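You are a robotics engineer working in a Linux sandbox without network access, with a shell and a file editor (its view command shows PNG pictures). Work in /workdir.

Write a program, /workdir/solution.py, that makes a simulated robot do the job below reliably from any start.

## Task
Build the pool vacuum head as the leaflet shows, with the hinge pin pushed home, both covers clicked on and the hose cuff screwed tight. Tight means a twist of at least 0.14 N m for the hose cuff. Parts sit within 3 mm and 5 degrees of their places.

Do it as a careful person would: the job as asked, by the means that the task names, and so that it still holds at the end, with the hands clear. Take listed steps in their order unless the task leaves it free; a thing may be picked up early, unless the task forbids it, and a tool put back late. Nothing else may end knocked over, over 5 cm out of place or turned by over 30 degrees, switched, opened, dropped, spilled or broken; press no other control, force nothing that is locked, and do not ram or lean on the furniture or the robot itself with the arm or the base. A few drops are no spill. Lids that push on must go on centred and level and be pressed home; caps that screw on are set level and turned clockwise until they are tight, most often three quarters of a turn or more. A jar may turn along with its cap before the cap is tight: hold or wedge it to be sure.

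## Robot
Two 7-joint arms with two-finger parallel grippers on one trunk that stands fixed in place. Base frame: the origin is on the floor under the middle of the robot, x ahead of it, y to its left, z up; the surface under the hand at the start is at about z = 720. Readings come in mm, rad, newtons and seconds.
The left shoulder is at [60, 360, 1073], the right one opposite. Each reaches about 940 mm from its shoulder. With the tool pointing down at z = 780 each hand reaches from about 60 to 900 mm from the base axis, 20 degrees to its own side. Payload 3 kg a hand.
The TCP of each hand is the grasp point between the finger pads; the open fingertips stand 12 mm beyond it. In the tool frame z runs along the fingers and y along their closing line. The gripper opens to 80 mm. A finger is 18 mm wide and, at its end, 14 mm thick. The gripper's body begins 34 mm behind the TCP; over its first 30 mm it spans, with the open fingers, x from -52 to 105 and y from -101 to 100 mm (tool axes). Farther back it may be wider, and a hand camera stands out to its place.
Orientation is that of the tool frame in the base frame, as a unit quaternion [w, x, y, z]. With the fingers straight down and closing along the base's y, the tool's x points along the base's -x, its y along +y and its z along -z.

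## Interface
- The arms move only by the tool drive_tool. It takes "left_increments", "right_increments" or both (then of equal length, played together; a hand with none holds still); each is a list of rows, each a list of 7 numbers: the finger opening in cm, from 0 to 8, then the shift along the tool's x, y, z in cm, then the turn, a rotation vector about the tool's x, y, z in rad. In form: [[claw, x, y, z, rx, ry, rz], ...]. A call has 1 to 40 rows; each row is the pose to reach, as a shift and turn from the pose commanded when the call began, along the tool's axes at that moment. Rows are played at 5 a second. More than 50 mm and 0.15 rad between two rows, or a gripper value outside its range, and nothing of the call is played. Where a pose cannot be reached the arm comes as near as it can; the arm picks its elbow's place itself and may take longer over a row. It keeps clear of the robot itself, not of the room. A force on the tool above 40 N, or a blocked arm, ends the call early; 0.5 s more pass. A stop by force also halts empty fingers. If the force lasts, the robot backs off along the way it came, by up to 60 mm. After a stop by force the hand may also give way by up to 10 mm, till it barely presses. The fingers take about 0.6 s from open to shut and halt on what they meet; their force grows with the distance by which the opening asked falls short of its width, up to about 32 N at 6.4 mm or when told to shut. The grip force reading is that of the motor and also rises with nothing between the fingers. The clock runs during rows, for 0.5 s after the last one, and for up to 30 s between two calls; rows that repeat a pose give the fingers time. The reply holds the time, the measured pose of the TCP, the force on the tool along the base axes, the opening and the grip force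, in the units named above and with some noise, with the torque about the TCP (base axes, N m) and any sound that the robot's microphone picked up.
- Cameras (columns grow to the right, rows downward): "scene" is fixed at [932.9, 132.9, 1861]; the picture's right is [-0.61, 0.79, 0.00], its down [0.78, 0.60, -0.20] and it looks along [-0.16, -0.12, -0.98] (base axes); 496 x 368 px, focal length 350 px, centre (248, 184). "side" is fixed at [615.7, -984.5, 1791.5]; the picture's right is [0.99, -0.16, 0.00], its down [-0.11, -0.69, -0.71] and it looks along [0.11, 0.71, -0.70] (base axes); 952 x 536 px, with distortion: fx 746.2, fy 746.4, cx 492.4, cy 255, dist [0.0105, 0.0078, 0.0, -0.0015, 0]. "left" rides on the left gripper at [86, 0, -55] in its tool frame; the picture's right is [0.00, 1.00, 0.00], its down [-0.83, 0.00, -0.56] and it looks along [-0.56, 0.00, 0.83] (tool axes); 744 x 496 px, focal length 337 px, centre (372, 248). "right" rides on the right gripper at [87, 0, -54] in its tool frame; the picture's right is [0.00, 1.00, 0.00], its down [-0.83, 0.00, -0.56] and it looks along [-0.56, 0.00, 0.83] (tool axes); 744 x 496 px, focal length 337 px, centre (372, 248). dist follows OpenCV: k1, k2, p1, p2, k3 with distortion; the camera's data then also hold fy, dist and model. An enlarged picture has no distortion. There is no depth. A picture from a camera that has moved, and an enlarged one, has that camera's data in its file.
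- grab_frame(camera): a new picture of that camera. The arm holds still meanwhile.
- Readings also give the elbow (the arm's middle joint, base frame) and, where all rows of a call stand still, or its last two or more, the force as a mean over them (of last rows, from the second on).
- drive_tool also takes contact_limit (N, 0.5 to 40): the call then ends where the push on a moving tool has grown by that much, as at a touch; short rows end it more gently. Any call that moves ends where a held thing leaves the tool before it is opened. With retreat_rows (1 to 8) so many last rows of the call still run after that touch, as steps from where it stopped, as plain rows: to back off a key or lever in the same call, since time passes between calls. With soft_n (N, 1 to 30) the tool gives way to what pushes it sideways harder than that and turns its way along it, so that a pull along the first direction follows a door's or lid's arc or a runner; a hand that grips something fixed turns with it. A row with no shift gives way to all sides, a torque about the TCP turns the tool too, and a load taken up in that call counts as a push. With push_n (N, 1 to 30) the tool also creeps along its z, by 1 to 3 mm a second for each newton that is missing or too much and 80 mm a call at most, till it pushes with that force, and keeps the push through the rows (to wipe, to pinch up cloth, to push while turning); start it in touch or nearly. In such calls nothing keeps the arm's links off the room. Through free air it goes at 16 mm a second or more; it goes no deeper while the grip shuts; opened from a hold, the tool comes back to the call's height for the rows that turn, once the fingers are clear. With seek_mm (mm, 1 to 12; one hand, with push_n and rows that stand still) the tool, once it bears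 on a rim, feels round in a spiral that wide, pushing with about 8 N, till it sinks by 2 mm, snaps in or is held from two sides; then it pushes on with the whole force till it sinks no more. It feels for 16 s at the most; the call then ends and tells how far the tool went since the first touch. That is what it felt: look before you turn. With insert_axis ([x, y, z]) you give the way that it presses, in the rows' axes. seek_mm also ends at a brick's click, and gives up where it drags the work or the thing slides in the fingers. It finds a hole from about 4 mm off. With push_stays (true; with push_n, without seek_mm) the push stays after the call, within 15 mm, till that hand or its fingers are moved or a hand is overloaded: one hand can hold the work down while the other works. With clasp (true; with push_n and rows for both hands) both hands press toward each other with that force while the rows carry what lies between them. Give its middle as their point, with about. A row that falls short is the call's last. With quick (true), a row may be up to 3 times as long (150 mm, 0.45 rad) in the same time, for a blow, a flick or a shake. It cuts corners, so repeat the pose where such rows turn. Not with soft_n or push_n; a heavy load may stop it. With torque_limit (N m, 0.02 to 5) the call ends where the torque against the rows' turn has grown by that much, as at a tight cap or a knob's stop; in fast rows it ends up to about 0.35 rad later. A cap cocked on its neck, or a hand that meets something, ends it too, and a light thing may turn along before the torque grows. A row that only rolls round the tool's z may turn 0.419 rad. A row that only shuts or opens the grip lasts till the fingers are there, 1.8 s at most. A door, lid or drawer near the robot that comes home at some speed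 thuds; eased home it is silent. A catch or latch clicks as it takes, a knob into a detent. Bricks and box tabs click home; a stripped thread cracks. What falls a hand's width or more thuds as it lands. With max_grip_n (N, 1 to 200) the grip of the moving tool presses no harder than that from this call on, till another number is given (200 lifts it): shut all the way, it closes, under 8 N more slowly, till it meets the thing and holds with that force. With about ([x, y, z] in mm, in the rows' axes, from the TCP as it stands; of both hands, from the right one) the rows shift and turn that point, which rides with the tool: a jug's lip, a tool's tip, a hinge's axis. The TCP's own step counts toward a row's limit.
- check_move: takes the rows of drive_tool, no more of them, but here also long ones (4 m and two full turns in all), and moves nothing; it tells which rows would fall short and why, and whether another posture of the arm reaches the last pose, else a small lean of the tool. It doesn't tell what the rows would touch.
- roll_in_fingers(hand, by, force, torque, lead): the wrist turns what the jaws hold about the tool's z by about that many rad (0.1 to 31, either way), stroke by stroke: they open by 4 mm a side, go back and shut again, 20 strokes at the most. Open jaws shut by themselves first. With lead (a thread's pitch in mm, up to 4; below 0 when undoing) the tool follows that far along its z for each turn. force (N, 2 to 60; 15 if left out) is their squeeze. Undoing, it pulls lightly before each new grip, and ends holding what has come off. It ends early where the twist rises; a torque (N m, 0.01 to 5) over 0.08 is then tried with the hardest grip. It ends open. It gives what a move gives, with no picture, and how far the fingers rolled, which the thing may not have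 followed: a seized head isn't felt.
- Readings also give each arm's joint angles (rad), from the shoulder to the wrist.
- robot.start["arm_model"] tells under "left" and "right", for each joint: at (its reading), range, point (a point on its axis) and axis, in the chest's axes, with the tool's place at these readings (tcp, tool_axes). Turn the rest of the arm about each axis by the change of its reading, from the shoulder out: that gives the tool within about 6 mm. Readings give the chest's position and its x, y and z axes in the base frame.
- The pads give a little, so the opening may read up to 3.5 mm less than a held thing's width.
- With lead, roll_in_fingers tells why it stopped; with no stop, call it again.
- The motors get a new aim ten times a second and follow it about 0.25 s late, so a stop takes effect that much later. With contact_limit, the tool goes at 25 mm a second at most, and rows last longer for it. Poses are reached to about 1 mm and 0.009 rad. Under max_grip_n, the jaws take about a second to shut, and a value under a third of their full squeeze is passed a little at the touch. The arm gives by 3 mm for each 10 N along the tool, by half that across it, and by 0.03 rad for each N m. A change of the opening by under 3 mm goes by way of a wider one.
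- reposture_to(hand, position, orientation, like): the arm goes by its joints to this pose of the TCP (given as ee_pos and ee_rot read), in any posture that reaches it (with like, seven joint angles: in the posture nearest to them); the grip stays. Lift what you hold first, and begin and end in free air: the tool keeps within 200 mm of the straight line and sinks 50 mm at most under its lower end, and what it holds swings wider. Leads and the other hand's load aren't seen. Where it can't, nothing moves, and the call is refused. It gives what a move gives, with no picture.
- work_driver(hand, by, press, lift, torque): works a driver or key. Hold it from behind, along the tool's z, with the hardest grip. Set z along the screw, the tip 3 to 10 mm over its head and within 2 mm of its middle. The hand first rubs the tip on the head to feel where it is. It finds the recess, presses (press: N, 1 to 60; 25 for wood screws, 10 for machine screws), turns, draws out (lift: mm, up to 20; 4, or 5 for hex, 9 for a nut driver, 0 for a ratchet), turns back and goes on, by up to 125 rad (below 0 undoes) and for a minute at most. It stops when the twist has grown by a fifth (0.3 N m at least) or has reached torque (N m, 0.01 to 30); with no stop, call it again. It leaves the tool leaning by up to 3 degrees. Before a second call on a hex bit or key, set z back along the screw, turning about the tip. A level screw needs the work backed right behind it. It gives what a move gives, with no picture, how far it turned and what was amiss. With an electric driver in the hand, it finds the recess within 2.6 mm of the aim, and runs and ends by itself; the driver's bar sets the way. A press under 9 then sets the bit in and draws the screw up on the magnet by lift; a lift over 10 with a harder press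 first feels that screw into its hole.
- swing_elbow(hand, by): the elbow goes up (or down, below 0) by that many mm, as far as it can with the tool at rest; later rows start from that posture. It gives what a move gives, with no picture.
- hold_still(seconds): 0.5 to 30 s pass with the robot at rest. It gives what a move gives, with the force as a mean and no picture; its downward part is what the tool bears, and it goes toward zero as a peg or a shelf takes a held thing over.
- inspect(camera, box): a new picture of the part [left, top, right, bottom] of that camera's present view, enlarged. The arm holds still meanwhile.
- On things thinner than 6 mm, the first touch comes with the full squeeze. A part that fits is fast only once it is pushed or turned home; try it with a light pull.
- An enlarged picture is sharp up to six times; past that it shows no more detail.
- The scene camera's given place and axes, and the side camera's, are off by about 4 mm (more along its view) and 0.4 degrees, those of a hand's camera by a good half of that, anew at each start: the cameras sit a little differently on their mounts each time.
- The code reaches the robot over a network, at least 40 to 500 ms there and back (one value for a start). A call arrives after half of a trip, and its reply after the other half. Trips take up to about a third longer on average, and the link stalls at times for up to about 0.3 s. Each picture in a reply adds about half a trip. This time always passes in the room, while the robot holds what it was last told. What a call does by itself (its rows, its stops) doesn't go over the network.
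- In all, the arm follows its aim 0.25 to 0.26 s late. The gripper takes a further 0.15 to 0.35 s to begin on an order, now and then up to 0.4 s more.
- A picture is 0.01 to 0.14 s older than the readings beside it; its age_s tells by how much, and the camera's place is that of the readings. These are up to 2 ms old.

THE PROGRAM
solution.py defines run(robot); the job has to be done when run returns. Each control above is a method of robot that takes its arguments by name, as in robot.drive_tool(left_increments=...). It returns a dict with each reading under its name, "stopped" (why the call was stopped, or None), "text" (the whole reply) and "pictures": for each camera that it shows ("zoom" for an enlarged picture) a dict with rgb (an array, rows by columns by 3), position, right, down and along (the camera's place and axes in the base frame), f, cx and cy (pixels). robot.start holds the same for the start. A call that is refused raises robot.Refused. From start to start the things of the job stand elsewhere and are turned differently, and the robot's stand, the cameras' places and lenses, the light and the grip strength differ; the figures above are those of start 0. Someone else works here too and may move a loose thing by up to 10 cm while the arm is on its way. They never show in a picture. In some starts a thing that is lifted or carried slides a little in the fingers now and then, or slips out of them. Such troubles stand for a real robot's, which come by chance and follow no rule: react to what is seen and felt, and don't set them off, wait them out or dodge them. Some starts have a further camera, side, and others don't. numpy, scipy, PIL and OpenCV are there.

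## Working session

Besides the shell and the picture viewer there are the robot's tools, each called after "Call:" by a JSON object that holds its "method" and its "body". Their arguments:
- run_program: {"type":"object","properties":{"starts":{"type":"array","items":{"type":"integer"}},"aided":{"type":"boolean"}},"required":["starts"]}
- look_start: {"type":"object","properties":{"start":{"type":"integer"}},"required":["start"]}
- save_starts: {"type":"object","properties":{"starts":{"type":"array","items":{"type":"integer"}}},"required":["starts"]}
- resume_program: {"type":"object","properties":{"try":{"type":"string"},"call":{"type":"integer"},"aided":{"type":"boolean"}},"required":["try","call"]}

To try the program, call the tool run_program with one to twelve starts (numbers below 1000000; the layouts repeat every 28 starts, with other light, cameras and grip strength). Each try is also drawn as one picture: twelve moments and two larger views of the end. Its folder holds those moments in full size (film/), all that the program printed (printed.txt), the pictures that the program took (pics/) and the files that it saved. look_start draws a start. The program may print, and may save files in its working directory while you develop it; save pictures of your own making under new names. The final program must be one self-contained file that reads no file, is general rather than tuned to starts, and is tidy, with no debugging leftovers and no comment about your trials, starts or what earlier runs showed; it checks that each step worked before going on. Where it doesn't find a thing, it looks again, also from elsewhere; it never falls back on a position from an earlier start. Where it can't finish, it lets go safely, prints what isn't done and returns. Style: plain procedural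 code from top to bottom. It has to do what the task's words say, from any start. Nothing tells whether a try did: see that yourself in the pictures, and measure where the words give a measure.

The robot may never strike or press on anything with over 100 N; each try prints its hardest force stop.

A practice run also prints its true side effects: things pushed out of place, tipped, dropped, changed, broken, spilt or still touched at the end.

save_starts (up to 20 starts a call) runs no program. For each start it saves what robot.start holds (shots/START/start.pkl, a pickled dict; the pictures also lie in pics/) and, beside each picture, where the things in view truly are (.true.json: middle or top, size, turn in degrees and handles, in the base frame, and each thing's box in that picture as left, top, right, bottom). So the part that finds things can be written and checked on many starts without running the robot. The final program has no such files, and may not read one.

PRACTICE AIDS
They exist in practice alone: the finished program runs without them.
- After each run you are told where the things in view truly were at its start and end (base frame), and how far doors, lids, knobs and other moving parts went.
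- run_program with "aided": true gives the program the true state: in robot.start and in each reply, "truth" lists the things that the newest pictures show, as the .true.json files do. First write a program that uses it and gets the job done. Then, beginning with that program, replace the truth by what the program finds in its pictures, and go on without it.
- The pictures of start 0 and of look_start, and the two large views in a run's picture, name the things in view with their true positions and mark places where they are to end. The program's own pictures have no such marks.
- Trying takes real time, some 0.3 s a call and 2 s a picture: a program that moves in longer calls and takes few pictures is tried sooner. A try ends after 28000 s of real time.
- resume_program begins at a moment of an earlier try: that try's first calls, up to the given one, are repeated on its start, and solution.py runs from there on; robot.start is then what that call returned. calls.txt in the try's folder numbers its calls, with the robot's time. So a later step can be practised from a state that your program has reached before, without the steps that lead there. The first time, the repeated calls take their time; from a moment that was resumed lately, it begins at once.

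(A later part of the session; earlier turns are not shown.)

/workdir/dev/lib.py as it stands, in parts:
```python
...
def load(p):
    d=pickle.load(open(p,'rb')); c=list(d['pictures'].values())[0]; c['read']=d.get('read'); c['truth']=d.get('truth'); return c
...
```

Call:
{"method": "run_program", "body": {"starts": [1029,1030,1031,1032,1033,1034,1035,1008,1009,1018,1024,1028], "aided": false}}

```text
start 1029: the program ran to its end; ended at 752 s after 379 calls; force stops 0; side effects: none; picture: runs/028_start1029/film.png
truly, at the start (base frame, mm): vacuum head plate middle [781.0, 58.0, 749.0], turned -73.0 degrees; pole handle middle [713.0, -188.0, 733.0], turned -105.0 degrees; hinge pin middle [679.0, -266.0, 730.0], turned -71.0 degrees; vacuum head wheel middle [844.0, -217.0, 748.0], turned -88.0 degrees; ballast weight middle [636.0, 454.0, 728.0], turned -63.0 degrees; vacuum head wheel middle [845.0, -277.0, 748.0], turned -88.0 degrees; ballast weight middle [643.0, 365.0, 728.0], turned -106.0 degrees; vacuum head wheel middle [845.0, -337.0, 748.0], turned -88.0 degrees; ballast weight middle [640.0, 305.0, 728.0], turned -102.0 degrees; vacuum head wheel middle [849.0, -397.0, 748.0], turned -88.0 degrees; ballast weight middle [650.0, 261.0, 728.0], turned -94.0 degrees; wheel cover middle [911.0, 423.0, 730.0], turned -79.0 degrees; wheel cover middle [815.0, 290.0, 730.0], turned -90.0 degrees; hose cuff middle [754.0, -309.0, 748.0], turned -99.0 degrees
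truly, at the end (base frame, mm): vacuum head plate middle [660.0, -17.0, 749.0], turned -90.0 degrees; pole handle middle [720.0, -17.0, 766.0], turned -90.0 degrees; hinge pin middle [660.0, -32.0, 765.0], turned -92.0 degrees; vacuum head wheel middle [606.0, -117.0, 743.0], turned -90.0 degrees; ballast weight middle [661.0, -86.0, 742.0], turned -90.0 degrees; vacuum head wheel middle [606.0, 83.0, 743.0], turned -90.0 degrees; ballast weight middle [660.0, -148.0, 742.0], turned -90.0 degrees; vacuum head wheel middle [716.0, -117.0, 743.0], turned -90.0 degrees; ballast weight middle [660.0, 114.0, 742.0], turned -90.0 degrees; vacuum head wheel middle [716.0, 84.0, 743.0], turned -90.0 degrees; ballast weight middle [661.0, 52.0, 742.0], turned -90.0 degrees; wheel cover middle [660.0, 83.0, 763.0], turned -90.0 degrees; wheel cover middle [660.0, -117.0, 763.0], turned -90.0 degrees; hose cuff middle [608.0, -17.0, 778.0], turned 110.0 degrees; slotted lateral middle [761.0, -552.0, 734.0], turned -87.0 degrees; slotted lateral middle [751.0, -618.0, 734.0], turned -92.0 degrees
pictures 114 calls 379 real 791 failed fits 0 {'drops': 0, 'surveys': 1, 'inspects': 2, 'installs': 15, 'aside': 1, 'pushes': 13, 'giveup': 0, 'short': 1, 'tumbled': 1}

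start 1030: the program ran to its end; ended at 659 s after 361 calls; force stops 0; side effects: none; picture: runs/028_start1030/film.png
truly, at the start (base frame, mm): vacuum head plate middle [747.0, 50.0, 749.0], turned -66.0 degrees; pole handle middle [696.0, -196.0, 733.0], turned -76.0 degrees; hinge pin middle [609.0, -318.0, 730.0], turned -84.0 degrees; vacuum head wheel middle [826.0, -193.0, 748.0], turned -81.0 degrees; ballast weight middle [624.0, 451.0, 728.0], turned -64.0 degrees; vacuum head wheel middle [836.0, -252.0, 748.0], turned -81.0 degrees; ballast weight middle [604.0, 360.0, 728.0], turned -98.0 degrees; vacuum head wheel middle [843.0, -312.0, 748.0], turned -81.0 degrees; ballast weight middle [651.0, 319.0, 728.0], turned -93.0 degrees; vacuum head wheel middle [855.0, -371.0, 748.0], turned -81.0 degrees; ballast weight middle [646.0, 261.0, 728.0], turned -93.0 degrees; wheel cover middle [869.0, 449.0, 730.0], turned -78.0 degrees; wheel cover middle [862.0, 315.0, 730.0], turned -93.0 degrees; hose cuff middle [698.0, -287.0, 748.0], turned -116.0 degrees; wheel rest middle [840.0, -282.0, 725.0], turned -81.0 degrees
truly, at the end (base frame, mm): vacuum head plate middle [659.0, -13.0, 749.0], turned -92.0 degrees; pole handle middle [718.0, -14.0, 766.0], turned -91.0 degrees; hinge pin middle [659.0, -28.0, 765.0], turned -92.0 degrees; vacuum head wheel middle [607.0, 87.0, 743.0], turned -92.0 degrees; ballast weight middle [657.0, -83.0, 742.0], turned -92.0 degrees; vacuum head wheel middle [712.0, -115.0, 743.0], turned -92.0 degrees; ballast weight middle [655.0, -144.0, 742.0], turned -92.0 degrees; vacuum head wheel middle [717.0, 86.0, 743.0], turned -91.0 degrees; ballast weight middle [661.0, 56.0, 742.0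], turned -91.0 degrees; vacuum head wheel middle [601.0, -112.0, 743.0], turned -92.0 degrees; ballast weight middle [663.0, 118.0, 742.0], turned -92.0 degrees; wheel cover middle [662.0, 86.0, 763.0], turned -91.0 degrees; wheel cover middle [656.0, -113.0, 763.0], turned -92.0 degrees; hose cuff middle [607.0, -12.0, 778.0], turned 91.0 degrees; slotted lateral middle [761.0, -552.0, 734.0], turned -87.0 degrees; slotted lateral middle [751.0, -618.0, 734.0], turned -92.0 degrees
pictures 109 calls 361 real 764 failed fits 0 {'drops': 0, 'surveys': 1, 'inspects': 2, 'installs': 14, 'aside': 0, 'pushes': 13, 'giveup': 0, 'short': 1, 'tumbled': 0}

start 1031: the program ran to its end; ended at 807 s after 382 calls; force stops 0; side effects: none; picture: runs/028_start1031/film.png
truly, at the start (base frame, mm): vacuum head plate middle [781.0, 48.0, 749.0], turned -96.0 degrees; pole handle middle [676.0, -172.0, 733.0], turned -112.0 degrees; hinge pin middle [617.0, -298.0, 730.0], turned -63.0 degrees; vacuum head wheel middle [842.0, -194.0, 748.0], turned -97.0 degrees; ballast weight middle [620.0, 465.0, 728.0], turned -78.0 degrees; vacuum head wheel middle [835.0, -254.0, 748.0], turned -97.0 degrees; ballast weight middle [617.0, 413.0, 728.0], turned -115.0 degrees; vacuum head wheel middle [826.0, -313.0, 748.0], turned -97.0 degrees; ballast weight middle [663.0, 319.0, 728.0], turned -100.0 degrees; vacuum head wheel middle [821.0, -373.0, 748.0], turned -97.0 degrees; ballast weight middle [634.0, 249.0, 728.0], turned -86.0 degrees; wheel cover middle [856.0, 441.0, 730.0], turned -65.0 degrees; wheel cover middle [826.0, 292.0, 730.0], turned -90.0 degrees; hose cuff middle [699.0, -284.0, 748.0], turned -108.0 degrees; wheel rest middle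 [830.0, -284.0, 725.0], turned -97.0 degrees
truly, at the end (base frame, mm): vacuum head plate middle [657.0, -10.0, 749.0], turned -91.0 degrees; pole handle middle [716.0, -11.0, 766.0], turned -91.0 degrees; hinge pin middle [656.0, -24.0, 766.0], turned -92.0 degrees; vacuum head wheel middle [600.0, -108.0, 743.0], turned -92.0 degrees; ballast weight middle [659.0, 122.0, 742.0], turned -91.0 degrees; vacuum head wheel middle [604.0, 92.0, 743.0], turned -91.0 degrees; ballast weight middle [653.0, -140.0, 742.0], turned -91.0 degrees; vacuum head wheel middle [709.0, -110.0, 743.0], turned -91.0 degrees; ballast weight middle [658.0, 60.0, 742.0], turned -91.0 degrees; vacuum head wheel middle [713.0, 90.0, 743.0], turned -91.0 degrees; ballast weight middle [655.0, -78.0, 742.0], turned -91.0 degrees; wheel cover middle [659.0, 90.0, 763.0], turned -91.0 degrees; wheel cover middle [654.0, -110.0, 763.0], turned -91.0 degrees; hose cuff middle [605.0, -9.0, 778.0], turned 101.0 degrees; slotted lateral middle [761.0, -552.0, 734.0], turned -87.0 degrees; slotted lateral middle [751.0, -618.0, 734.0], turned -92.0 degrees
pictures 117 calls 382 real 860 failed fits 0 {'drops': 0, 'surveys': 1, 'inspects': 3, 'installs': 14, 'aside': 0, 'pushes': 15, 'giveup': 0, 'short': 1, 'tumbled': 0}

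start 1032: the program ran to its end; ended at 753 s after 383 calls; force stops 0; side effects: none; picture: runs/028_start1032/film.png
truly, at the start (base frame, mm): vacuum head plate middle [798.0, 46.0, 749.0], turned -83.0 degrees; pole handle middle [715.0, -174.0, 733.0], turned -99.0 degrees; hinge pin middle [594.0, -169.0, 730.0], turned -83.0 degrees; vacuum head wheel middle [841.0, -166.0, 748.0], turned -84.0 degrees; ballast weight middle [626.0, 435.0, 728.0], turned -62.0 degrees; vacuum head wheel middle [847.0, -226.0, 748.0], turned -84.0 degrees; ballast weight middle [630.0, 385.0, 728.0], turned -96.0 degrees; vacuum head wheel middle [852.0, -285.0, 748.0], turned -84.0 degrees; ballast weight middle [652.0, 322.0, 728.0], turned -94.0 degrees; vacuum head wheel middle [860.0, -345.0, 748.0], turned -84.0 degrees; ballast weight middle [633.0, 261.0, 728.0], turned -86.0 degrees; wheel cover middle [857.0, 403.0, 730.0], turned -92.0 degrees; wheel cover middle [827.0, 290.0, 730.0], turned -91.0 degrees; hose cuff middle [710.0, -297.0, 748.0], turned -116.0 degrees; slotted lateral middle [751.0, -618.0, 734.0], turned -92.0 degrees; slotted lateral middle [766.0, -691.0, 734.0], turned -89.0 degrees
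truly, at the end (base frame, mm): vacuum head plate middle [660.0, -8.0, 749.0], turned -90.0 degrees; pole handle middle [718.0, -7.0, 766.0], turned -89.0 degrees; hinge pin middle [660.0, -23.0, 766.0], turned -89.0 degrees; vacuum head wheel middle [605.0, -109.0, 743.0], turned -90.0 degrees; ballast weight middle [661.0, -76.0, 742.0], turned -90.0 degrees; vacuum head wheel middle [716.0, -108.0, 743.0], turned -90.0 degrees; ballast weight middle [660.0, 60.0, 742.0], turned -90.0 degrees; vacuum head wheel middle [714.0, 93.0, 743.0], turned -90.0 degrees; ballast weight middle [661.0, -139.0, 742.0], turned -90.0 degrees; vacuum head wheel middle [604.0, 91.0, 743.0], turned -90.0 degrees; ballast weight middle [659.0, 123.0, 742.0], turned -90.0 degrees; wheel cover middle [660.0, 92.0, 763.0], turned -90.0 degrees; wheel cover middle [660.0, -108.0, 763.0], turned -89.0 degrees; hose cuff middle [608.0, -8.0, 778.0], turned 95.0 degrees; slotted lateral middle [761.0, -552.0, 734.0], turned -87.0 degrees; slotted lateral middle [751.0, -618.0, 734.0], turned -92.0 degrees
pictures 119 calls 383 real 839 failed fits 4 {'drops': 0, 'surveys': 2, 'inspects': 3, 'installs': 15, 'aside': 0, 'pushes': 13, 'giveup': 0, 'short': 1, 'tumbled': 1}

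start 1033: the program ran to its end; ended at 838 s after 429 calls; force stops 0; side effects: none; picture: runs/028_start1033/film.png
truly, at the start (base frame, mm): vacuum head plate middle [725.0, 50.0, 749.0], turned -88.0 degrees; pole handle middle [668.0, -189.0, 733.0], turned -96.0 degrees; hinge pin middle [617.0, -264.0, 730.0], turned -114.0 degrees; vacuum head wheel middle [808.0, -185.0, 748.0], turned -87.0 degrees; ballast weight middle [740.0, 499.0, 728.0], turned -114.0 degrees; vacuum head wheel middle [812.0, -245.0, 748.0], turned -87.0 degrees; ballast weight middle [647.0, 367.0, 728.0], turned -118.0 degrees; vacuum head wheel middle [813.0, -305.0, 748.0], turned -87.0 degrees; ballast weight middle [650.0, 307.0, 728.0], turned -81.0 degrees; vacuum head wheel middle [818.0, -365.0, 748.0], turned -87.0 degrees; ballast weight middle [644.0, 246.0, 728.0], turned -102.0 degrees; wheel cover middle [822.0, 405.0, 730.0], turned -90.0 degrees; wheel cover middle [807.0, 273.0, 730.0], turned -85.0 degrees; hose cuff middle [698.0, -330.0, 748.0], turned -96.0 degrees; wheel rest middle [812.0, -275.0, 725.0], turned -87.0 degrees
truly, at the end (base frame, mm): vacuum head plate middle [652.0, -6.0, 749.0], turned -94.0 degrees; pole handle middle [710.0, -10.0, 766.0], turned -94.0 degrees; hinge pin middle [651.0, -20.0, 765.0], turned -94.0 degrees; vacuum head wheel middle [590.0, -101.0, 743.0], turned -94.0 degrees; ballast weight middle [643.0, -137.0, 742.0], turned -95.0 degrees; vacuum head wheel middle [605.0, 99.0, 743.0], turned -95.0 degrees; ballast weight middle [658.0, 64.0, 742.0], turned -95.0 degrees; vacuum head wheel middle [699.0, -108.0, 743.0], turned -94.0 degrees; ballast weight middle [647.0, -75.0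, 742.0], turned -95.0 degrees; vacuum head wheel middle [714.0, 91.0, 743.0], turned -94.0 degrees; ballast weight middle [661.0, 125.0, 742.0], turned -94.0 degrees; wheel cover middle [644.0, -105.0, 763.0], turned -94.0 degrees; wheel cover middle [659.0, 94.0, 763.0], turned -94.0 degrees; hose cuff middle [600.0, -2.0, 778.0], turned 110.0 degrees; slotted lateral middle [761.0, -552.0, 734.0], turned -87.0 degrees; slotted lateral middle [751.0, -618.0, 734.0], turned -92.0 degrees
pictures 136 calls 429 real 913 failed fits 7 {'drops': 0, 'surveys': 2, 'inspects': 3, 'installs': 17, 'aside': 0, 'pushes': 17, 'giveup': 0, 'short': 0, 'tumbled': 1}

start 1034: the program ran to its end; ended at 969 s after 419 calls; force stops 0; side effects: none; picture: runs/028_start1034/film.png
truly, at the start (base frame, mm): vacuum head plate middle [794.0, 60.0, 749.0], turned -95.0 degrees; pole handle middle [686.0, -201.0, 733.0], turned -90.0 degrees; hinge pin middle [604.0, -269.0, 730.0], turned -87.0 degrees; vacuum head wheel middle [826.0, -175.0, 748.0], turned -97.0 degrees; ballast weight middle [610.0, 441.0, 728.0], turned -82.0 degrees; vacuum head wheel middle [819.0, -235.0, 748.0], turned -97.0 degrees; ballast weight middle [647.0, 394.0, 728.0], turned -82.0 degrees; vacuum head wheel middle [809.0, -294.0, 748.0], turned -97.0 degrees; ballast weight middle [643.0, 340.0, 728.0], turned -54.0 degrees; vacuum head wheel middle [804.0, -354.0, 748.0], turned -97.0 degrees; ballast weight middle [625.0, 168.0, 728.0], turned -80.0 degrees; wheel cover middle [812.0, 410.0, 730.0], turned -95.0 degrees; wheel cover middle [826.0, 289.0, 730.0], turned -86.0 degrees; hose cuff middle [711.0, -288.0, 748.0], turned -76.0 degrees; wheel rest middle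 [814.0, -264.0, 725.0], turned -97.0 degrees; slotted lateral middle [761.0, -552.0, 734.0], turned -87.0 degrees
truly, at the end (base frame, mm): vacuum head plate middle [665.0, -13.0, 749.0], turned -93.0 degrees; pole handle middle [723.0, -16.0, 766.0], turned -93.0 degrees; hinge pin middle [664.0, -28.0, 765.0], turned -92.0 degrees; vacuum head wheel middle [605.0, -110.0, 743.0], turned -93.0 degrees; ballast weight middle [658.0, -143.0, 742.0], turned -93.0 degrees; vacuum head wheel middle [615.0, 89.0, 743.0], turned -94.0 degrees; ballast weight middle [668.0, 56.0, 742.0], turned -94.0 degrees; vacuum head wheel middle [725.0, 84.0, 743.0], turned -93.0 degrees; ballast weight middle [662.0, -82.0, 742.0], turned -93.0 degrees; vacuum head wheel middle [715.0, -116.0, 743.0], turned -93.0 degrees; ballast weight middle [671.0, 118.0, 742.0], turned -93.0 degrees; wheel cover middle [659.0, -113.0, 763.0], turned -93.0 degrees; wheel cover middle [670.0, 87.0, 763.0], turned -93.0 degrees; hose cuff middle [613.0, -10.0, 778.0], turned 131.0 degrees; slotted lateral middle [761.0, -552.0, 734.0], turned -87.0 degrees; slotted lateral middle [751.0, -618.0, 734.0], turned -92.0 degrees
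pictures 128 calls 419 real 978 failed fits 0 {'drops': 0, 'surveys': 1, 'inspects': 3, 'installs': 17, 'aside': 2, 'pushes': 14, 'giveup': 0, 'short': 2, 'tumbled': 1}

start 1035: the program ran to its end; ended at 738 s after 369 calls; force stops 0; side effects: none; picture: runs/028_start1035/film.png
truly, at the start (base frame, mm): vacuum head plate middle [754.0, 59.0, 749.0], turned -79.0 degrees; pole handle middle [674.0, -149.0, 733.0], turned -82.0 degrees; hinge pin middle [765.0, -336.0, 730.0], turned -89.0 degrees; vacuum head wheel middle [829.0, -192.0, 748.0], turned -79.0 degrees; ballast weight middle [676.0, 449.0, 728.0], turned -55.0 degrees; vacuum head wheel middle [841.0, -251.0, 748.0], turned -79.0 degrees; ballast weight middle [660.0, 385.0, 728.0], turned -74.0 degrees; vacuum head wheel middle [850.0, -310.0, 748.0], turned -79.0 degrees; ballast weight middle [642.0, 321.0, 728.0], turned -85.0 degrees; vacuum head wheel middle [865.0, -369.0, 748.0], turned -79.0 degrees; ballast weight middle [682.0, 262.0, 728.0], turned -112.0 degrees; wheel cover middle [884.0, 436.0, 730.0], turned -77.0 degrees; wheel cover middle [835.0, 299.0, 730.0], turned -82.0 degrees; hose cuff middle [705.0, -243.0, 748.0], turned -79.0 degrees; wheel rest middle [846.0, -281.0, 725.0], turned -79.0 degrees; slotted lateral middle [761.0, -552.0, 734.0], turned -87.0 degrees
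truly, at the end (base frame, mm): vacuum head plate middle [672.0, -8.0, 749.0], turned -91.0 degrees; pole handle middle [730.0, -9.0, 766.0], turned -91.0 degrees; hinge pin middle [672.0, -23.0, 765.0], turned -89.0 degrees; vacuum head wheel middle [618.0, 92.0, 743.0], turned -91.0 degrees; ballast weight middle [672.0, -77.0, 742.0], turned -91.0 degrees; vacuum head wheel middle [728.0, 91.0, 743.0], turned -91.0 degrees; ballast weight middle [673.0, 123.0, 742.0], turned -91.0 degrees; vacuum head wheel middle [726.0, -110.0, 743.0], turned -91.0 degrees; ballast weight middle [672.0, 60.0, 742.0], turned -91.0 degrees; vacuum head wheel middle [615.0, -107.0, 743.0], turned -92.0 degrees; ballast weight middle [670.0, -139.0, 742.0], turned -90.0 degrees; wheel cover middle [673.0, 92.0, 763.0], turned -91.0 degrees; wheel cover middle [670.0, -108.0, 763.0], turned -91.0 degrees; hose cuff middle [620.0, -7.0, 778.0], turned 116.0 degrees; slotted lateral middle [761.0, -552.0, 734.0], turned -87.0 degrees; slotted lateral middle [751.0, -618.0, 734.0], turned -92.0 degrees
pictures 113 calls 369 real 792 failed fits 0 {'drops': 0, 'surveys': 1, 'inspects': 2, 'installs': 14, 'aside': 0, 'pushes': 14, 'giveup': 0, 'short': 1, 'tumbled': 0}

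start 1008: the program ran to its end; ended at 1408 s after 689 calls; force stops 0; side effects: none; picture: runs/028_start1008/film.png
truly, at the start (base frame, mm): vacuum head plate middle [746.0, 52.0, 749.0], turned -75.0 degrees; pole handle middle [704.0, -162.0, 733.0], turned -80.0 degrees; hinge pin middle [592.0, -199.0, 730.0], turned -103.0 degrees; vacuum head wheel middle [831.0, -213.0, 748.0], turned -77.0 degrees; ballast weight middle [641.0, 452.0, 728.0], turned -118.0 degrees; vacuum head wheel middle [844.0, -271.0, 748.0], turned -77.0 degrees; ballast weight middle [674.0, 377.0, 728.0], turned -92.0 degrees; vacuum head wheel middle [855.0, -330.0, 748.0], turned -77.0 degrees; ballast weight middle [618.0, 330.0, 728.0], turned -69.0 degrees; vacuum head wheel middle [871.0, -388.0, 748.0], turned -77.0 degrees; ballast weight middle [641.0, 261.0, 728.0], turned -62.0 degrees; wheel cover middle [883.0, 405.0, 730.0], turned -93.0 degrees; wheel cover middle [815.0, 290.0, 730.0], turned -90.0 degrees; hose cuff middle [699.0, -285.0, 748.0], turned -81.0 degrees; wheel rest middle [850.0, -301.0, 725.0], turned -77.0 degrees; slotted lateral middle [761.0, -552.0, 734.0], turned -87.0 degrees
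truly, at the end (base frame, mm): vacuum head plate middle [655.0, -7.0, 749.0], turned -89.0 degrees; pole handle middle [714.0, -6.0, 766.0], turned -89.0 degrees; hinge pin middle [655.0, -21.0, 766.0], turned -90.0 degrees; vacuum head wheel middle [711.0, -107.0, 743.0], turned -89.0 degrees; ballast weight middle [643.0, 461.0, 728.0], turned -116.0 degrees; vacuum head wheel middle [709.0, 94.0, 743.0], turned -89.0 degrees; ballast weight middle [703.0, 384.0, 728.0], turned -92.0 degrees; vacuum head wheel middle [598.0, 91.0, 743.0], turned -89.0 degrees; ballast weight middle [629.0, 325.0, 728.0], turned -69.0 degrees; vacuum head wheel middle [600.0, -108.0, 743.0], turned -89.0 degrees; ballast weight middle [641.0, 250.0, 728.0], turned -61.0 degrees; wheel cover middle [883.0, 405.0, 730.0], turned -93.0 degrees; wheel cover middle [815.0, 290.0, 730.0], turned -90.0 degrees; hose cuff middle [699.0, -285.0, 748.0], turned -81.0 degrees; slotted lateral middle [761.0, -552.0, 734.0], turned -87.0 degrees; slotted lateral middle [751.0, -618.0, 734.0], turned -92.0 degrees
Not done: the weight does not go into its seat. Left to do: fit a weight, fit a weight, fit a weight, fit a weight, fit a cover, fit a cover, fit a cuff, tighten the cuff.
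pictures 221 calls 689 real 1241 failed fits 25 {'drops': 1, 'surveys': 16, 'inspects': 16, 'installs': 24, 'aside': 0, 'pushes': 8, 'giveup': 15, 'short': 13, 'tumbled': 15}

start 1009: the program ran to its end; ended at 943 s after 443 calls; force stops 0; side effects: none; picture: runs/028_start1009/film.png
truly, at the start (base frame, mm): vacuum head plate middle [749.0, 59.0, 749.0], turned -77.0 degrees; pole handle middle [667.0, -205.0, 733.0], turned -83.0 degrees; hinge pin middle [626.0, -296.0, 730.0], turned -73.0 degrees; vacuum head wheel middle [894.0, -220.0, 748.0], turned -107.0 degrees; ballast weight middle [709.0, 498.0, 728.0], turned -94.0 degrees; vacuum head wheel middle [876.0, -277.0, 748.0], turned -107.0 degrees; ballast weight middle [618.0, 398.0, 728.0], turned -113.0 degrees; vacuum head wheel middle [856.0, -334.0, 748.0], turned -107.0 degrees; ballast weight middle [676.0, 321.0, 728.0], turned -58.0 degrees; vacuum head wheel middle [841.0, -392.0, 748.0], turned -107.0 degrees; ballast weight middle [679.0, 259.0, 728.0], turned -90.0 degrees; wheel cover middle [926.0, 435.0, 730.0], turned -116.0 degrees; wheel cover middle [834.0, 290.0, 730.0], turned -90.0 degrees; hose cuff middle [739.0, -290.0, 748.0], turned -93.0 degrees; wheel rest middle [866.0, -305.0, 725.0], turned -107.0 degrees
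truly, at the end (base frame, mm): vacuum head plate middle [671.0, -16.0, 749.0], turned -90.0 degrees; pole handle middle [730.0, -15.0, 766.0], turned -91.0 degrees; hinge pin middle [671.0, -29.0, 766.0], turned -90.0 degrees; vacuum head wheel middle [616.0, -116.0, 743.0], turned -90.0 degrees; ballast weight middle [671.0, 53.0, 742.0], turned -90.0 degrees; vacuum head wheel middle [616.0, 86.0, 743.0], turned -90.0 degrees; ballast weight middle [671.0, -147.0, 742.0], turned -90.0 degrees; vacuum head wheel middle [726.0, -117.0, 743.0], turned -90.0 degrees; ballast weight middle [670.0, -84.0, 742.0], turned -90.0 degrees; vacuum head wheel middle [727.0, 84.0, 743.0], turned -90.0 degrees; ballast weight middle [673.0, 115.0, 742.0], turned -90.0 degrees; wheel cover middle [672.0, 84.0, 763.0], turned -90.0 degrees; wheel cover middle [670.0, -116.0, 763.0], turned -90.0 degrees; hose cuff middle [619.0, -15.0, 778.0], turned 118.0 degrees; slotted lateral middle [761.0, -552.0, 734.0], turned -87.0 degrees; slotted lateral middle [751.0, -618.0, 734.0], turned -92.0 degrees
pictures 138 calls 443 real 977 failed fits 8 {'drops': 0, 'surveys': 2, 'inspects': 3, 'installs': 18, 'aside': 2, 'pushes': 16, 'giveup': 0, 'short': 0, 'tumbled': 2}

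start 1018: the program ran to its end; ended at 880 s after 422 calls; force stops 0; side effects: none; picture: runs/028_start1018/film.png
truly, at the start (base frame, mm): vacuum head plate middle [792.0, 67.0, 749.0], turned -82.0 degrees; pole handle middle [687.0, -140.0, 733.0], turned -91.0 degrees; hinge pin middle [701.0, -324.0, 730.0], turned -93.0 degrees; vacuum head wheel middle [813.0, -193.0, 748.0], turned -74.0 degrees; ballast weight middle [649.0, 441.0, 728.0], turned -91.0 degrees; vacuum head wheel middle [829.0, -251.0, 748.0], turned -74.0 degrees; ballast weight middle [626.0, 378.0, 728.0], turned -73.0 degrees; vacuum head wheel middle [843.0, -309.0, 748.0], turned -74.0 degrees; ballast weight middle [613.0, 206.0, 728.0], turned -78.0 degrees; vacuum head wheel middle [862.0, -366.0, 748.0], turned -74.0 degrees; ballast weight middle [626.0, 271.0, 728.0], turned -120.0 degrees; wheel cover middle [815.0, 456.0, 730.0], turned -106.0 degrees; wheel cover middle [804.0, 309.0, 730.0], turned -97.0 degrees; hose cuff middle [667.0, -195.0, 748.0], turned -88.0 degrees
truly, at the end (base frame, mm): vacuum head plate middle [660.0, -8.0, 749.0], turned -96.0 degrees; pole handle middle [718.0, -13.0, 766.0], turned -95.0 degrees; hinge pin middle [659.0, -23.0, 765.0], turned -96.0 degrees; vacuum head wheel middle [615.0, 97.0, 743.0], turned -96.0 degrees; ballast weight middle [667.0, 61.0, 742.0], turned -96.0 degrees; vacuum head wheel middle [706.0, -112.0, 743.0], turned -95.0 degrees; ballast weight middle [673.0, 123.0, 742.0], turned -96.0 degrees; vacuum head wheel middle [725.0, 87.0, 743.0], turned -96.0 degrees; ballast weight middle [653.0, -76.0, 742.0], turned -96.0 degrees; vacuum head wheel middle [596.0, -102.0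, 743.0], turned -95.0 degrees; ballast weight middle [648.0, -138.0, 742.0], turned -95.0 degrees; wheel cover middle [650.0, -107.0, 763.0], turned -96.0 degrees; wheel cover middle [670.0, 92.0, 763.0], turned -96.0 degrees; hose cuff middle [608.0, -3.0, 778.0], turned 102.0 degrees; slotted lateral middle [761.0, -552.0, 734.0], turned -87.0 degrees; slotted lateral middle [751.0, -618.0, 734.0], turned -92.0 degrees
pictures 128 calls 422 real 917 failed fits 1 {'drops': 1, 'surveys': 2, 'inspects': 3, 'installs': 16, 'aside': 1, 'pushes': 15, 'giveup': 1, 'short': 2, 'tumbled': 2}

start 1024: the program ran to its end; ended at 1166 s after 526 calls; force stops 0; side effects: none; picture: runs/028_start1024/film.png
truly, at the start (base frame, mm): vacuum head plate middle [756.0, 45.0, 749.0], turned -103.0 degrees; pole handle middle [689.0, -181.0, 733.0], turned -80.0 degrees; hinge pin middle [620.0, -282.0, 730.0], turned -99.0 degrees; vacuum head wheel middle [930.0, -188.0, 748.0], turned -115.0 degrees; ballast weight middle [669.0, 487.0, 728.0], turned -121.0 degrees; vacuum head wheel middle [904.0, -243.0, 748.0], turned -115.0 degrees; ballast weight middle [646.0, 373.0, 728.0], turned -124.0 degrees; vacuum head wheel middle [877.0, -296.0, 748.0], turned -115.0 degrees; ballast weight middle [621.0, 305.0, 728.0], turned -83.0 degrees; vacuum head wheel middle [853.0, -351.0, 748.0], turned -115.0 degrees; ballast weight middle [681.0, 259.0, 728.0], turned -105.0 degrees; wheel cover middle [835.0, 452.0, 730.0], turned -83.0 degrees; wheel cover middle [828.0, 298.0, 730.0], turned -82.0 degrees; hose cuff middle [765.0, -286.0, 748.0], turned -97.0 degrees
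truly, at the end (base frame, mm): vacuum head plate middle [662.0, 12.0, 749.0], turned -86.0 degrees; pole handle middle [721.0, 17.0, 766.0], turned -85.0 degrees; hinge pin middle [663.0, -2.0, 766.0], turned -86.0 degrees; vacuum head wheel middle [615.0, -92.0, 743.0], turned -86.0 degrees; ballast weight middle [672.0, -118.0, 742.0], turned -85.0 degrees; vacuum head wheel middle [601.0, 107.0, 743.0], turned -86.0 degrees; ballast weight middle [657.0, 81.0, 742.0], turned -85.0 degrees; vacuum head wheel middle [725.0, -82.0, 743.0], turned 94.0 degrees; ballast weight middle [652.0, 143.0, 742.0], turned -85.0 degrees; vacuum head wheel middle [710.0, 117.0, 743.0], turned -86.0 degrees; ballast weight middle [667.0, -56.0, 742.0], turned -86.0 degrees; wheel cover middle [670.0, -88.0, 763.0], turned -86.0 degrees; wheel cover middle [655.0, 112.0, 763.0], turned -86.0 degrees; hose cuff middle [611.0, 8.0, 778.0], turned 6.0 degrees; slotted lateral middle [761.0, -552.0, 734.0], turned -87.0 degrees; slotted lateral middle [751.0, -618.0, 734.0], turned -92.0 degrees
pictures 165 calls 526 real 1114 failed fits 6 {'drops': 3, 'surveys': 5, 'inspects': 6, 'installs': 21, 'aside': 3, 'pushes': 13, 'giveup': 3, 'short': 1, 'tumbled': 7}

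start 1028: the program ran to its end; ended at 734 s after 372 calls; force stops 0; side effects: none; picture: runs/028_start1028/film.png
truly, at the start (base frame, mm): vacuum head plate middle [815.0, 28.0, 749.0], turned -92.0 degrees; pole handle middle [683.0, -165.0, 733.0], turned -94.0 degrees; hinge pin middle [626.0, -238.0, 730.0], turned -93.0 degrees; vacuum head wheel middle [839.0, -202.0, 748.0], turned -89.0 degrees; ballast weight middle [611.0, 444.0, 728.0], turned -93.0 degrees; vacuum head wheel middle [841.0, -262.0, 748.0], turned -89.0 degrees; ballast weight middle [656.0, 381.0, 728.0], turned -65.0 degrees; vacuum head wheel middle [840.0, -322.0, 748.0], turned -89.0 degrees; ballast weight middle [643.0, 308.0, 728.0], turned -111.0 degrees; vacuum head wheel middle [843.0, -382.0, 748.0], turned -89.0 degrees; ballast weight middle [667.0, 222.0, 728.0], turned -106.0 degrees; wheel cover middle [800.0, 416.0, 730.0], turned -100.0 degrees; wheel cover middle [857.0, 274.0, 730.0], turned -87.0 degrees; hose cuff middle [708.0, -306.0, 748.0], turned -122.0 degrees; wheel rest middle [840.0, -292.0, 725.0], turned -89.0 degrees
truly, at the end (base frame, mm): vacuum head plate middle [667.0, -7.0, 749.0], turned -92.0 degrees; pole handle middle [726.0, -9.0, 766.0], turned -92.0 degrees; hinge pin middle [667.0, -21.0, 766.0], turned -91.0 degrees; vacuum head wheel middle [608.0, -104.0, 743.0], turned -92.0 degrees; ballast weight middle [669.0, 62.0, 742.0], turned -92.0 degrees; vacuum head wheel middle [616.0, 95.0, 743.0], turned -92.0 degrees; ballast weight middle [671.0, 125.0, 742.0], turned -92.0 degrees; vacuum head wheel middle [718.0, -108.0, 743.0], turned -92.0 degrees; ballast weight middle [662.0, -138.0,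 742.0], turned -92.0 degrees; vacuum head wheel middle [726.0, 92.0, 743.0], turned -92.0 degrees; ballast weight middle [665.0, -76.0, 742.0], turned -92.0 degrees; wheel cover middle [664.0, -107.0, 763.0], turned -92.0 degrees; wheel cover middle [671.0, 93.0, 763.0], turned -92.0 degrees; hose cuff middle [615.0, -5.0, 778.0], turned 86.0 degrees; slotted lateral middle [761.0, -552.0, 734.0], turned -87.0 degrees; slotted lateral middle [751.0, -618.0, 734.0], turned -92.0 degrees
pictures 113 calls 372 real 830 failed fits 0 {'drops': 0, 'surveys': 1, 'inspects': 2, 'installs': 14, 'aside': 0, 'pushes': 14, 'giveup': 0, 'short': 0, 'tumbled': 0}
```

```bash
cd /workdir; L=runs/028_start1008/log.txt; grep -n "calibrate" $L | cut -c1-220; n=$(grep -n "install ('weight'" $L | head -1 | cut -d: -f1); sed -n "$n,$((n+32))p" $L | cut -c1-230; grep "line_up" -A3 $L | grep "weight left\|weight right" | cut -c1-170 | head -20
```

```text
24:> calibrate left
30:< calibrate (True, np.float64(0.81), np.float64(719.6563621702213), [[0.35, -0.12, 0.53, -0.15, -0.07, -0.05], [0.0, 0.0, 0.0, 0.0, 0.0, 0.0]])
31:> calibrate right
38:< calibrate (True, np.float64(0.76), np.float64(720.0608762241399), [[0.35, -0.12, 0.53, -0.15, -0.07, -0.05], [0.74, 0.57, 1.23, -0.01, -0.15, -0.16]])
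> install ('weight', (0, -131, 22), 0, 'real 668 s')
  > grasp 
    plan weight [642.6 451.3 727.8] left cost 4.9 grip [  0.   0. -11.   0.   0.   0.]
    c305 t593 r 14 [449.0, -418.1, 999.3] gap 70.1 F [-0.4, -0.1, 0.0] Tz -0.02   
    c306 t596 l 10 [644.4, 448.0, 828.4] gap 33.3 F [-0.3, -0.3, -0.2] Tz 0.0   
    p[102] weight table OK share 0.75* col 1.00 moved [ 0.5 -0.9 -0.   0.  -0.   0.4]  
    c308 t597 l 4 [644.3, 453.2, 758.6] gap 33.3 F [-0.5, 0.1, 0.2] Tz -0.02   
    p[103] weight table OK share 1.00* col 1.00 moved [-0.4  0.5 -0.   0.  -0.  -0.6]  
    c310 t599 l 3 [643.8, 452.5, 758.7] gap 33.3 F [0.8, -0.1, 0.7] Tz 0.0   
    c311 t601 l 3 [642.9, 452.7, 738.7] gap 33.3 F [0.8, 0.1, 0.1] Tz -0.01 {'contact_limit': 5}  
    c312 t602 l 4 [643.0, 452.8, 738.7] gap 19.8 F [-0.3, 0.2, 0.4] Tz -0.03   
  < grasp True
  > put_in 
    c313 t604 l 5 [642.8, 452.1, 755.6] gap 19.8 F [-0.6, -0.9, -1.5] Tz 0.04   
    c314 t608 l 22 [652.0, -28.8, 815.1] gap 19.8 F [-0.1, -0.1, -0.3] Tz -0.02   ['left hand out of reach, approached as far as the arm can: row 16 (row 16: joint 1 at its end (1 is at the shoulder); short by 5.0 mm and 0.0 rad)'
  < put_in False
  > give_up 
    > set_down 
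      c315 t610 l 5 [651.1, -28.2, 830.6] gap 19.8 F [0.0, 0.5, -0.8] Tz 0.0   
      c316 t614 l 19 [642.7, 460.3, 762.9] gap 19.8 F [-0.1, 0.2, -1.4] Tz -0.01   
      c317 t616 l 3 [642.7, 460.8, 738.8] gap 19.8 F [-0.3, 0.5, -1.1] Tz 0.02 {'contact_limit': 4} STOP  the force on the tool changed by as muc 
      c318 t618 l 4 [642.7, 460.8, 738.8] gap 33.8 F [-0.6, -0.1, -0.1] Tz 0.01   
      c319 t620 l 6 [642.1, 460.3, 784.3] gap 33.8 F [0.3, -0.5, -0.3] Tz -0.02   
      > find_tumbled weight [642.9 460.7 727.9]
        c320 t624 l 14 [643.2, 461.6, 849.3] gap 33.8 F [-0.2, 0.8, -0.4] Tz 0.02   
        c322 t627 l 13 [643.2, 461.7, 849.3] gap 33.8 F [-0.7, 0.0, -0.8] Tz 0.0   
        c324 t631 l 13 [642.7, 460.0, 849.7] gap 33.8 F [0.8, 0.2, 0.2] Tz -0.03   
      < find_tumbled True [104, 105, 106] 0.72/0.63/0.73*/0.51/0.70/0.52/0.69/0.53/0.41 [ 642.4  460.9  728.1 -174.5   43.2    0.3]  14s
    < set_down None
    > survey 
      c326 t637 l 10 [640.4, 259.2, 1010.2] gap 33.8 F [-0.4, -0.3, -0.1] Tz -0.04   
      c328 t640 r 10 [641.4, -259.4, 1009.2] gap 70.1 F [-0.7, 0.6, 0.2] Tz 0.04   
      p[107] plate table OK share 0.80* col 0.96 moved [ 0.7 -0.8 -0.  -0.2  0.1  0. ]  
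```

```bash
cd /workdir; for r in runs/027_* runs/028_*; do grep -H "out of reach" $r/log.txt | sed -e 's/runs\///; s/\/log.txt: */ /; s/gap.*approached as far as the arm can//' | cut -c1-250; done; head -c 1500 runs/028_start1008/calls.txt; python - <<'E'
import pickle,numpy as np
for s in (0,1,2):
    st=pickle.load(open(f'/workdir/shots/{s}/start.pkl','rb'))
    print(st['chest position'],st['left_joint angles'],st['right_joint angles'])
print(st['arm_model'])
E
```

```text
027_start11 c36 t95 r 15 [687.1, 29.4, 858.7] : row 13 (row 13: the arm is stretched; short by 7.0 mm and 0.122 rad)']
027_start12 c34 t105 r 15 [690.1, 25.6, 859.3] : row 13 (row 13: the arm is stretched; short by 6.0 mm and 0.105 rad)']
027_start14 c23 t65 l 15 [780.2, 88.0, 869.4] : row 8 (row 8: the arm is stretched; short by 8.0 mm and 0.14 rad)']
027_start14 c34 t90 r 15 [756.8, 18.4, 878.1] : row 3 (row 3: the arm is stretched; short by 3.0 mm and 0.052 rad)']
027_start15 c34 t92 r 15 [695.0, 17.3, 859.4] : row 13 (row 13: the arm is stretched; short by 6.0 mm and 0.105 rad)']
027_start19 c23 t68 l 15 [754.5, 34.5, 870.5] : row 8 (row 8: the arm is stretched; short by 6.0 mm and 0.105 rad)']
027_start19 c34 t96 r 15 [738.3, -17.5, 867.7] : row 9 (row 9: the arm is stretched; short by 4.0 mm and 0.087 rad)']
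027_start20 c23 t63 l 15 [787.3, 63.0, 873.9] : row 5 (row 5: the arm is stretched; short by 6.0 mm and 0.105 rad)']
027_start20 c34 t89 r 15 [766.7, -5.3, 877.4] : row 4 (row 4: the arm is stretched; short by 6.0 mm and 0.105 rad)']
027_start20 c163 t338 l 24 [836.3, 58.1, 771.3] : row 12 (row 12: the arm is stretched; short by 10.0 mm and 0.0 rad)']
027_start8 c24 t70 l 15 [756.7, 53.2, 869.4] : row 9 (row 9: the arm is stretched; short by 5.0 mm and 0.087 rad)']
027_start8 c35 t95 r 15 [737.2, 1.7, 869.9] : row 8 (row 8: the arm is stretched; short by 5.0 mm and 0.105 rad)']
028_start1008 c34 t86 r 15 [701.5, 17.0, 860.8] : row 12 (row 12: the arm is stretched; short by 6.0 mm and 0.105 rad)']
028_start1008 c314 t608 l 22 [652.0, -28.8, 815.1] : row 16 (row 16: joint 1 at its end (1 is at the shoulder); short by 5.0 mm and 0.0 rad)']
028_start1008 c346 t677 l 23 [652.2, -39.9, 814.2] : row 18 (row 18: joint 1, 2 at its end (1 is at the shoulder); short by 32.0 mm and 0.017 rad)']
028_start1008 c378 t744 l 20 [662.5, -21.6, 814.3] : row 14 (row 14: joint 1, 2 at its end (1 is at the shoulder); short by 13.0 mm and 0.0 rad)']
028_start1008 c410 t813 l 23 [653.3, -26.3, 815.5] : row 17 (row 17: joint 1 at its end (1 is at the shoulder); short by 13.0 mm and 0.017 rad)']
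028_start1008 c442 t884 l 22 [653.2, -26.8, 814.4] : row 16 (row 16: joint 1 at its end (1 is at the shoulder); short by 6.0 mm and 0.0 rad)']
028_start1008 c474 t951 l 17 [650.3, -28.1, 814.8] : row 11 (row 11: joint 1 at its end (1 is at the shoulder); short by 10.0 mm and 0.017 rad)']
028_start1008 c506 t1018 l 19 [645.8, -40.5, 814.3] : row 14 (row 14: joint 1 at its end (1 is at the shoulder); short by 31.0 mm and 0.017 rad)']
028_start1008 c538 t1086 l 23 [654.4, -26.2, 812.6] : row 17 (row 17: joint 1, 2 at its end (1 is at the shoulder); short by 13.0 mm and 0.017 rad)']
028_start1008 c570 t1153 l 23 [654.8, -26.2, 815.9] : row 17 (row 17: joint 1, 2 at its end (1 is at the shoulder); short by 12.0 mm and 0.0 rad)']
028_start1008 c602 t1221 l 21 [666.2, -29.1, 813.7] : row 15 (row 15: joint 1 at its end (1 is at the shoulder); short by 10.0 mm and 0.0 rad)']
028_start1008 c634 t1289 l 17 [653.0, -26.7, 814.1] : row 11 (row 11: joint 1 at its end (1 is at the shoulder); short by 11.0 mm and 0.017 rad)']
028_start1008 c666 t1354 l 17 [655.9, -26.2, 814.1] : row 11 (row 11: joint 1, 2 at its end (1 is at the shoulder); short by 14.0 mm and 0.017 rad)']
028_start1018 c24 t69 l 15 [770.0, 91.9, 865.9] : row 9 (row 9: the arm is stretched; short by 4.0 mm and 0.052 rad)']
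028_start1018 c35 t95 r 15 [745.1, 29.9, 877.0] : row 4 (row 4: the arm is stretched; short by 4.0 mm and 0.052 rad)']
028_start1024 c35 t100 r 15 [699.9, 9.4, 860.1] : row 13 (row 13: the arm is stretched; short by 7.0 mm and 0.122 rad)']
028_start1029 c35 t95 r 15 [696.9, 13.0, 860.5] : row 13 (row 13: the arm is stretched; short by 6.0 mm and 0.105 rad)']
028_start1030 c36 t94 r 15 [699.5, 1.0, 858.3] : row 13 (row 13: the arm is stretched; short by 3.0 mm and 0.035 rad)']
028_start1031 c36 t106 r 15 [686.5, 20.8, 858.7] : row 15 (row 15: the arm is stretched; short by 3.0 mm and 0.017 rad)']
028_start1032 c35 t99 r 15 [693.8, 20.6, 859.8] : row 12 (row 12: the arm is stretched; short by 3.0 mm and 0.052 rad)']
028_start1034 c23 t70 l 15 [779.1, 77.9, 870.2] : row 7 (row 7: the arm is stretched; short by 5.0 mm and 0.087 rad)']
028_start1034 c34 t100 r 15 [765.9, 6.1, 879.4] : row 3 (row 3: the arm is stretched; short by 5.0 mm and 0.087 rad)']
028_start1035 c35 t95 r 15 [689.6, 30.4, 860.5] : row 12 (row 12: the arm is stretched; short by 4.0 mm and 0.052 rad)']
1 1.6 s drive_tool
2 1.7 s grab_frame
3 3.2 s drive_tool
4 3.3 s grab_frame
5 24.6 s drive_tool
6 27.2 s drive_tool
7 27.4 s grab_frame
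8 29.4 s drive_tool
9 29.5 s grab_frame
10 31.3 s drive_tool
11 33.5 s drive_tool
12 35.3 s drive_tool
13 44.3 s drive_tool
14 46.1 s drive_tool
15 48.0 s drive_tool
16 48.1 s grab_frame
17 50.8 s drive_tool
18 51.0 s grab_frame
19 53.0 s drive_tool
20 53.1 s grab_frame
21 57.0 s drive_tool
22 57.1 s grab_frame
23 60.9 s drive_tool
24 61.0 s grab_frame
25 64.8 s drive_tool
26 64.9 s grab_frame
27 73.1 s drive_tool
28 76.9 s drive_tool
29 77.1 s grab_frame
30 79.0 s drive_tool
31 79.1 s grab_frame
32 83.1 s drive_tool
33 83.2 s grab_frame
34 86.5 s drive_tool
35 86.5 s grab_frame
36 90.5 s drive_tool
37 90.7 s grab_frame
38 98.5 s drive_tool
39 98.7 s grab_frame
40 100.3 s drive_tool
41 100.4 s grab_frame
42 101.8 s drive_tool
43 104.0 s drive_tool
44 105.8 s drive_tool
45 107.4 s drive_tool
46 110.2 s drive_tool
47 110.3 s grab_frame
48 113.0 s drive_tool
49 113.1 s grab_frame
50 115.2 s drive_tool
51 118.6 s drive_tool
52 118.7 s grab_frame
53 121.3 s drive_tool
54 123.2 s drive_tool
55 124.9 s drive_tool
56 125.0 s grab_frame
57 129.9 s drive_tool
58 130.1 s grab_frame
59 131.7 s drive_tool
60 131.8 s grab_frame
61 133.3 s drive_tool
62 135.3 s drive_tool
63 137.1 s drive_tool
64 138.7 s drive_tool
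65 141.5 s drive_tool
66 141.6 s grab_frame
67 144.3 s drive_tool
68 144.4 s grab_frame
69 146.4 s drive_tool
70 148.4 s drive_tool
71 148.5 s g[-0.1, -0.2, 1073.1] [0.115, -0.113, 0.086, 2.482, 0.014, 0.773, 0.19] [0.26, 0.07, 0.089, 2.066, -0.007, 1.005, 0.353]
[-0.1, -0.1, 1073.1] [0.101, 0.103, 0.052, 2.229, -0.007, 0.81, 0.159] [0.202, 0.051, 0.084, 2.009, -0.005, 1.082, 0.288]
[0.0, -0.0, 1073.2] [0.159, -0.199, 0.113, 2.365, 0.028, 0.976, 0.255] [0.164, -0.276, 0.157, 2.375, 0.049, 1.038, 0.29]
{'left': {'at': [0.1583, -0.19949, 0.1138, 2.36405, 0.02705, 0.97581, 0.25464], 'range': [[-2.86234, 2.86234], [-1.72788, 1.72788], [-2.86234, 2.86234], [0.10472, 3.03687], [-2.86234, 2.86234], [-0.57596, 3.12414], [-3.64774, 2.07694]], 'point': [[60.0, 360.0, 0.0], [60.0, 360.0, 0.0], [-1.9, 369.9, 309.7], [76.0, 348.0, 326.0], [428.0, 254.1, 179.1], [428.0, 254.1, 179.1], [513.1, 231.9, 72.1]], 'axis': [[0.0, 0.0, -1.0], [0.1576, 0.9875, 0.0], [0.1958, -0.0313, -0.9802], [0.2665, 0.9636, 0.0225], [-0.8016, 0.2086, 0.5604], [0.2519, 0.9678, 0.0001], [-0.0001, 0.0, 1.0]], 'slides': [False, False, False, False, False, False, False], 'tcp': [513.1, 231.9, -27.9], 'tool_axes': [[-1.0, 0.0, -0.0001], [0.0, 1.0, 0.0], [0.0001, 0.0, -1.0]]}, 'right': {'at': [0.16389, -0.27541, 0.15708, 2.37539, 0.04957, 1.03882, 0.2899], 'range': [[-2.86234, 2.86234], [-1.72788, 1.72788], [-2.86234, 2.86234], [0.10472, 3.03687], [-2.86234, 2.86234], [-0.57596, 3.12414], [-3.64774, 2.07694]], 'point': [[60.0, -360.0, 0.0], [60.0, -360.0, 0.0], [-24.8, -374.0, 304.1], [50.5, -348.5, 326.3], [406.5, -238.0, 202.5], [406.5, -238.0, 202.5], [490.8, -212.8, 95.5]], 'axis': [[0.0, 0.0, 1.0], [-0.1631, 0.9866, 0.0], [-0.2682, -0.0443, 0.9623], [-0.3096, 0.9499, -0.0425], [0.8258, 0.2465, -0.5072], [-0.2859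, 0.9583, 0.0002], [-0.0001, 0.0002, -1.0]], 'slides': [False, False, False, False, False, False, False], 'tcp': [490.8, -212.8, -4.5], 'tool_axes': [[-1.0, 0.0, 0.0001], [0.0, 1.0, 0.0002], [-0.0001, 0.0002, -1.0]]}}
```

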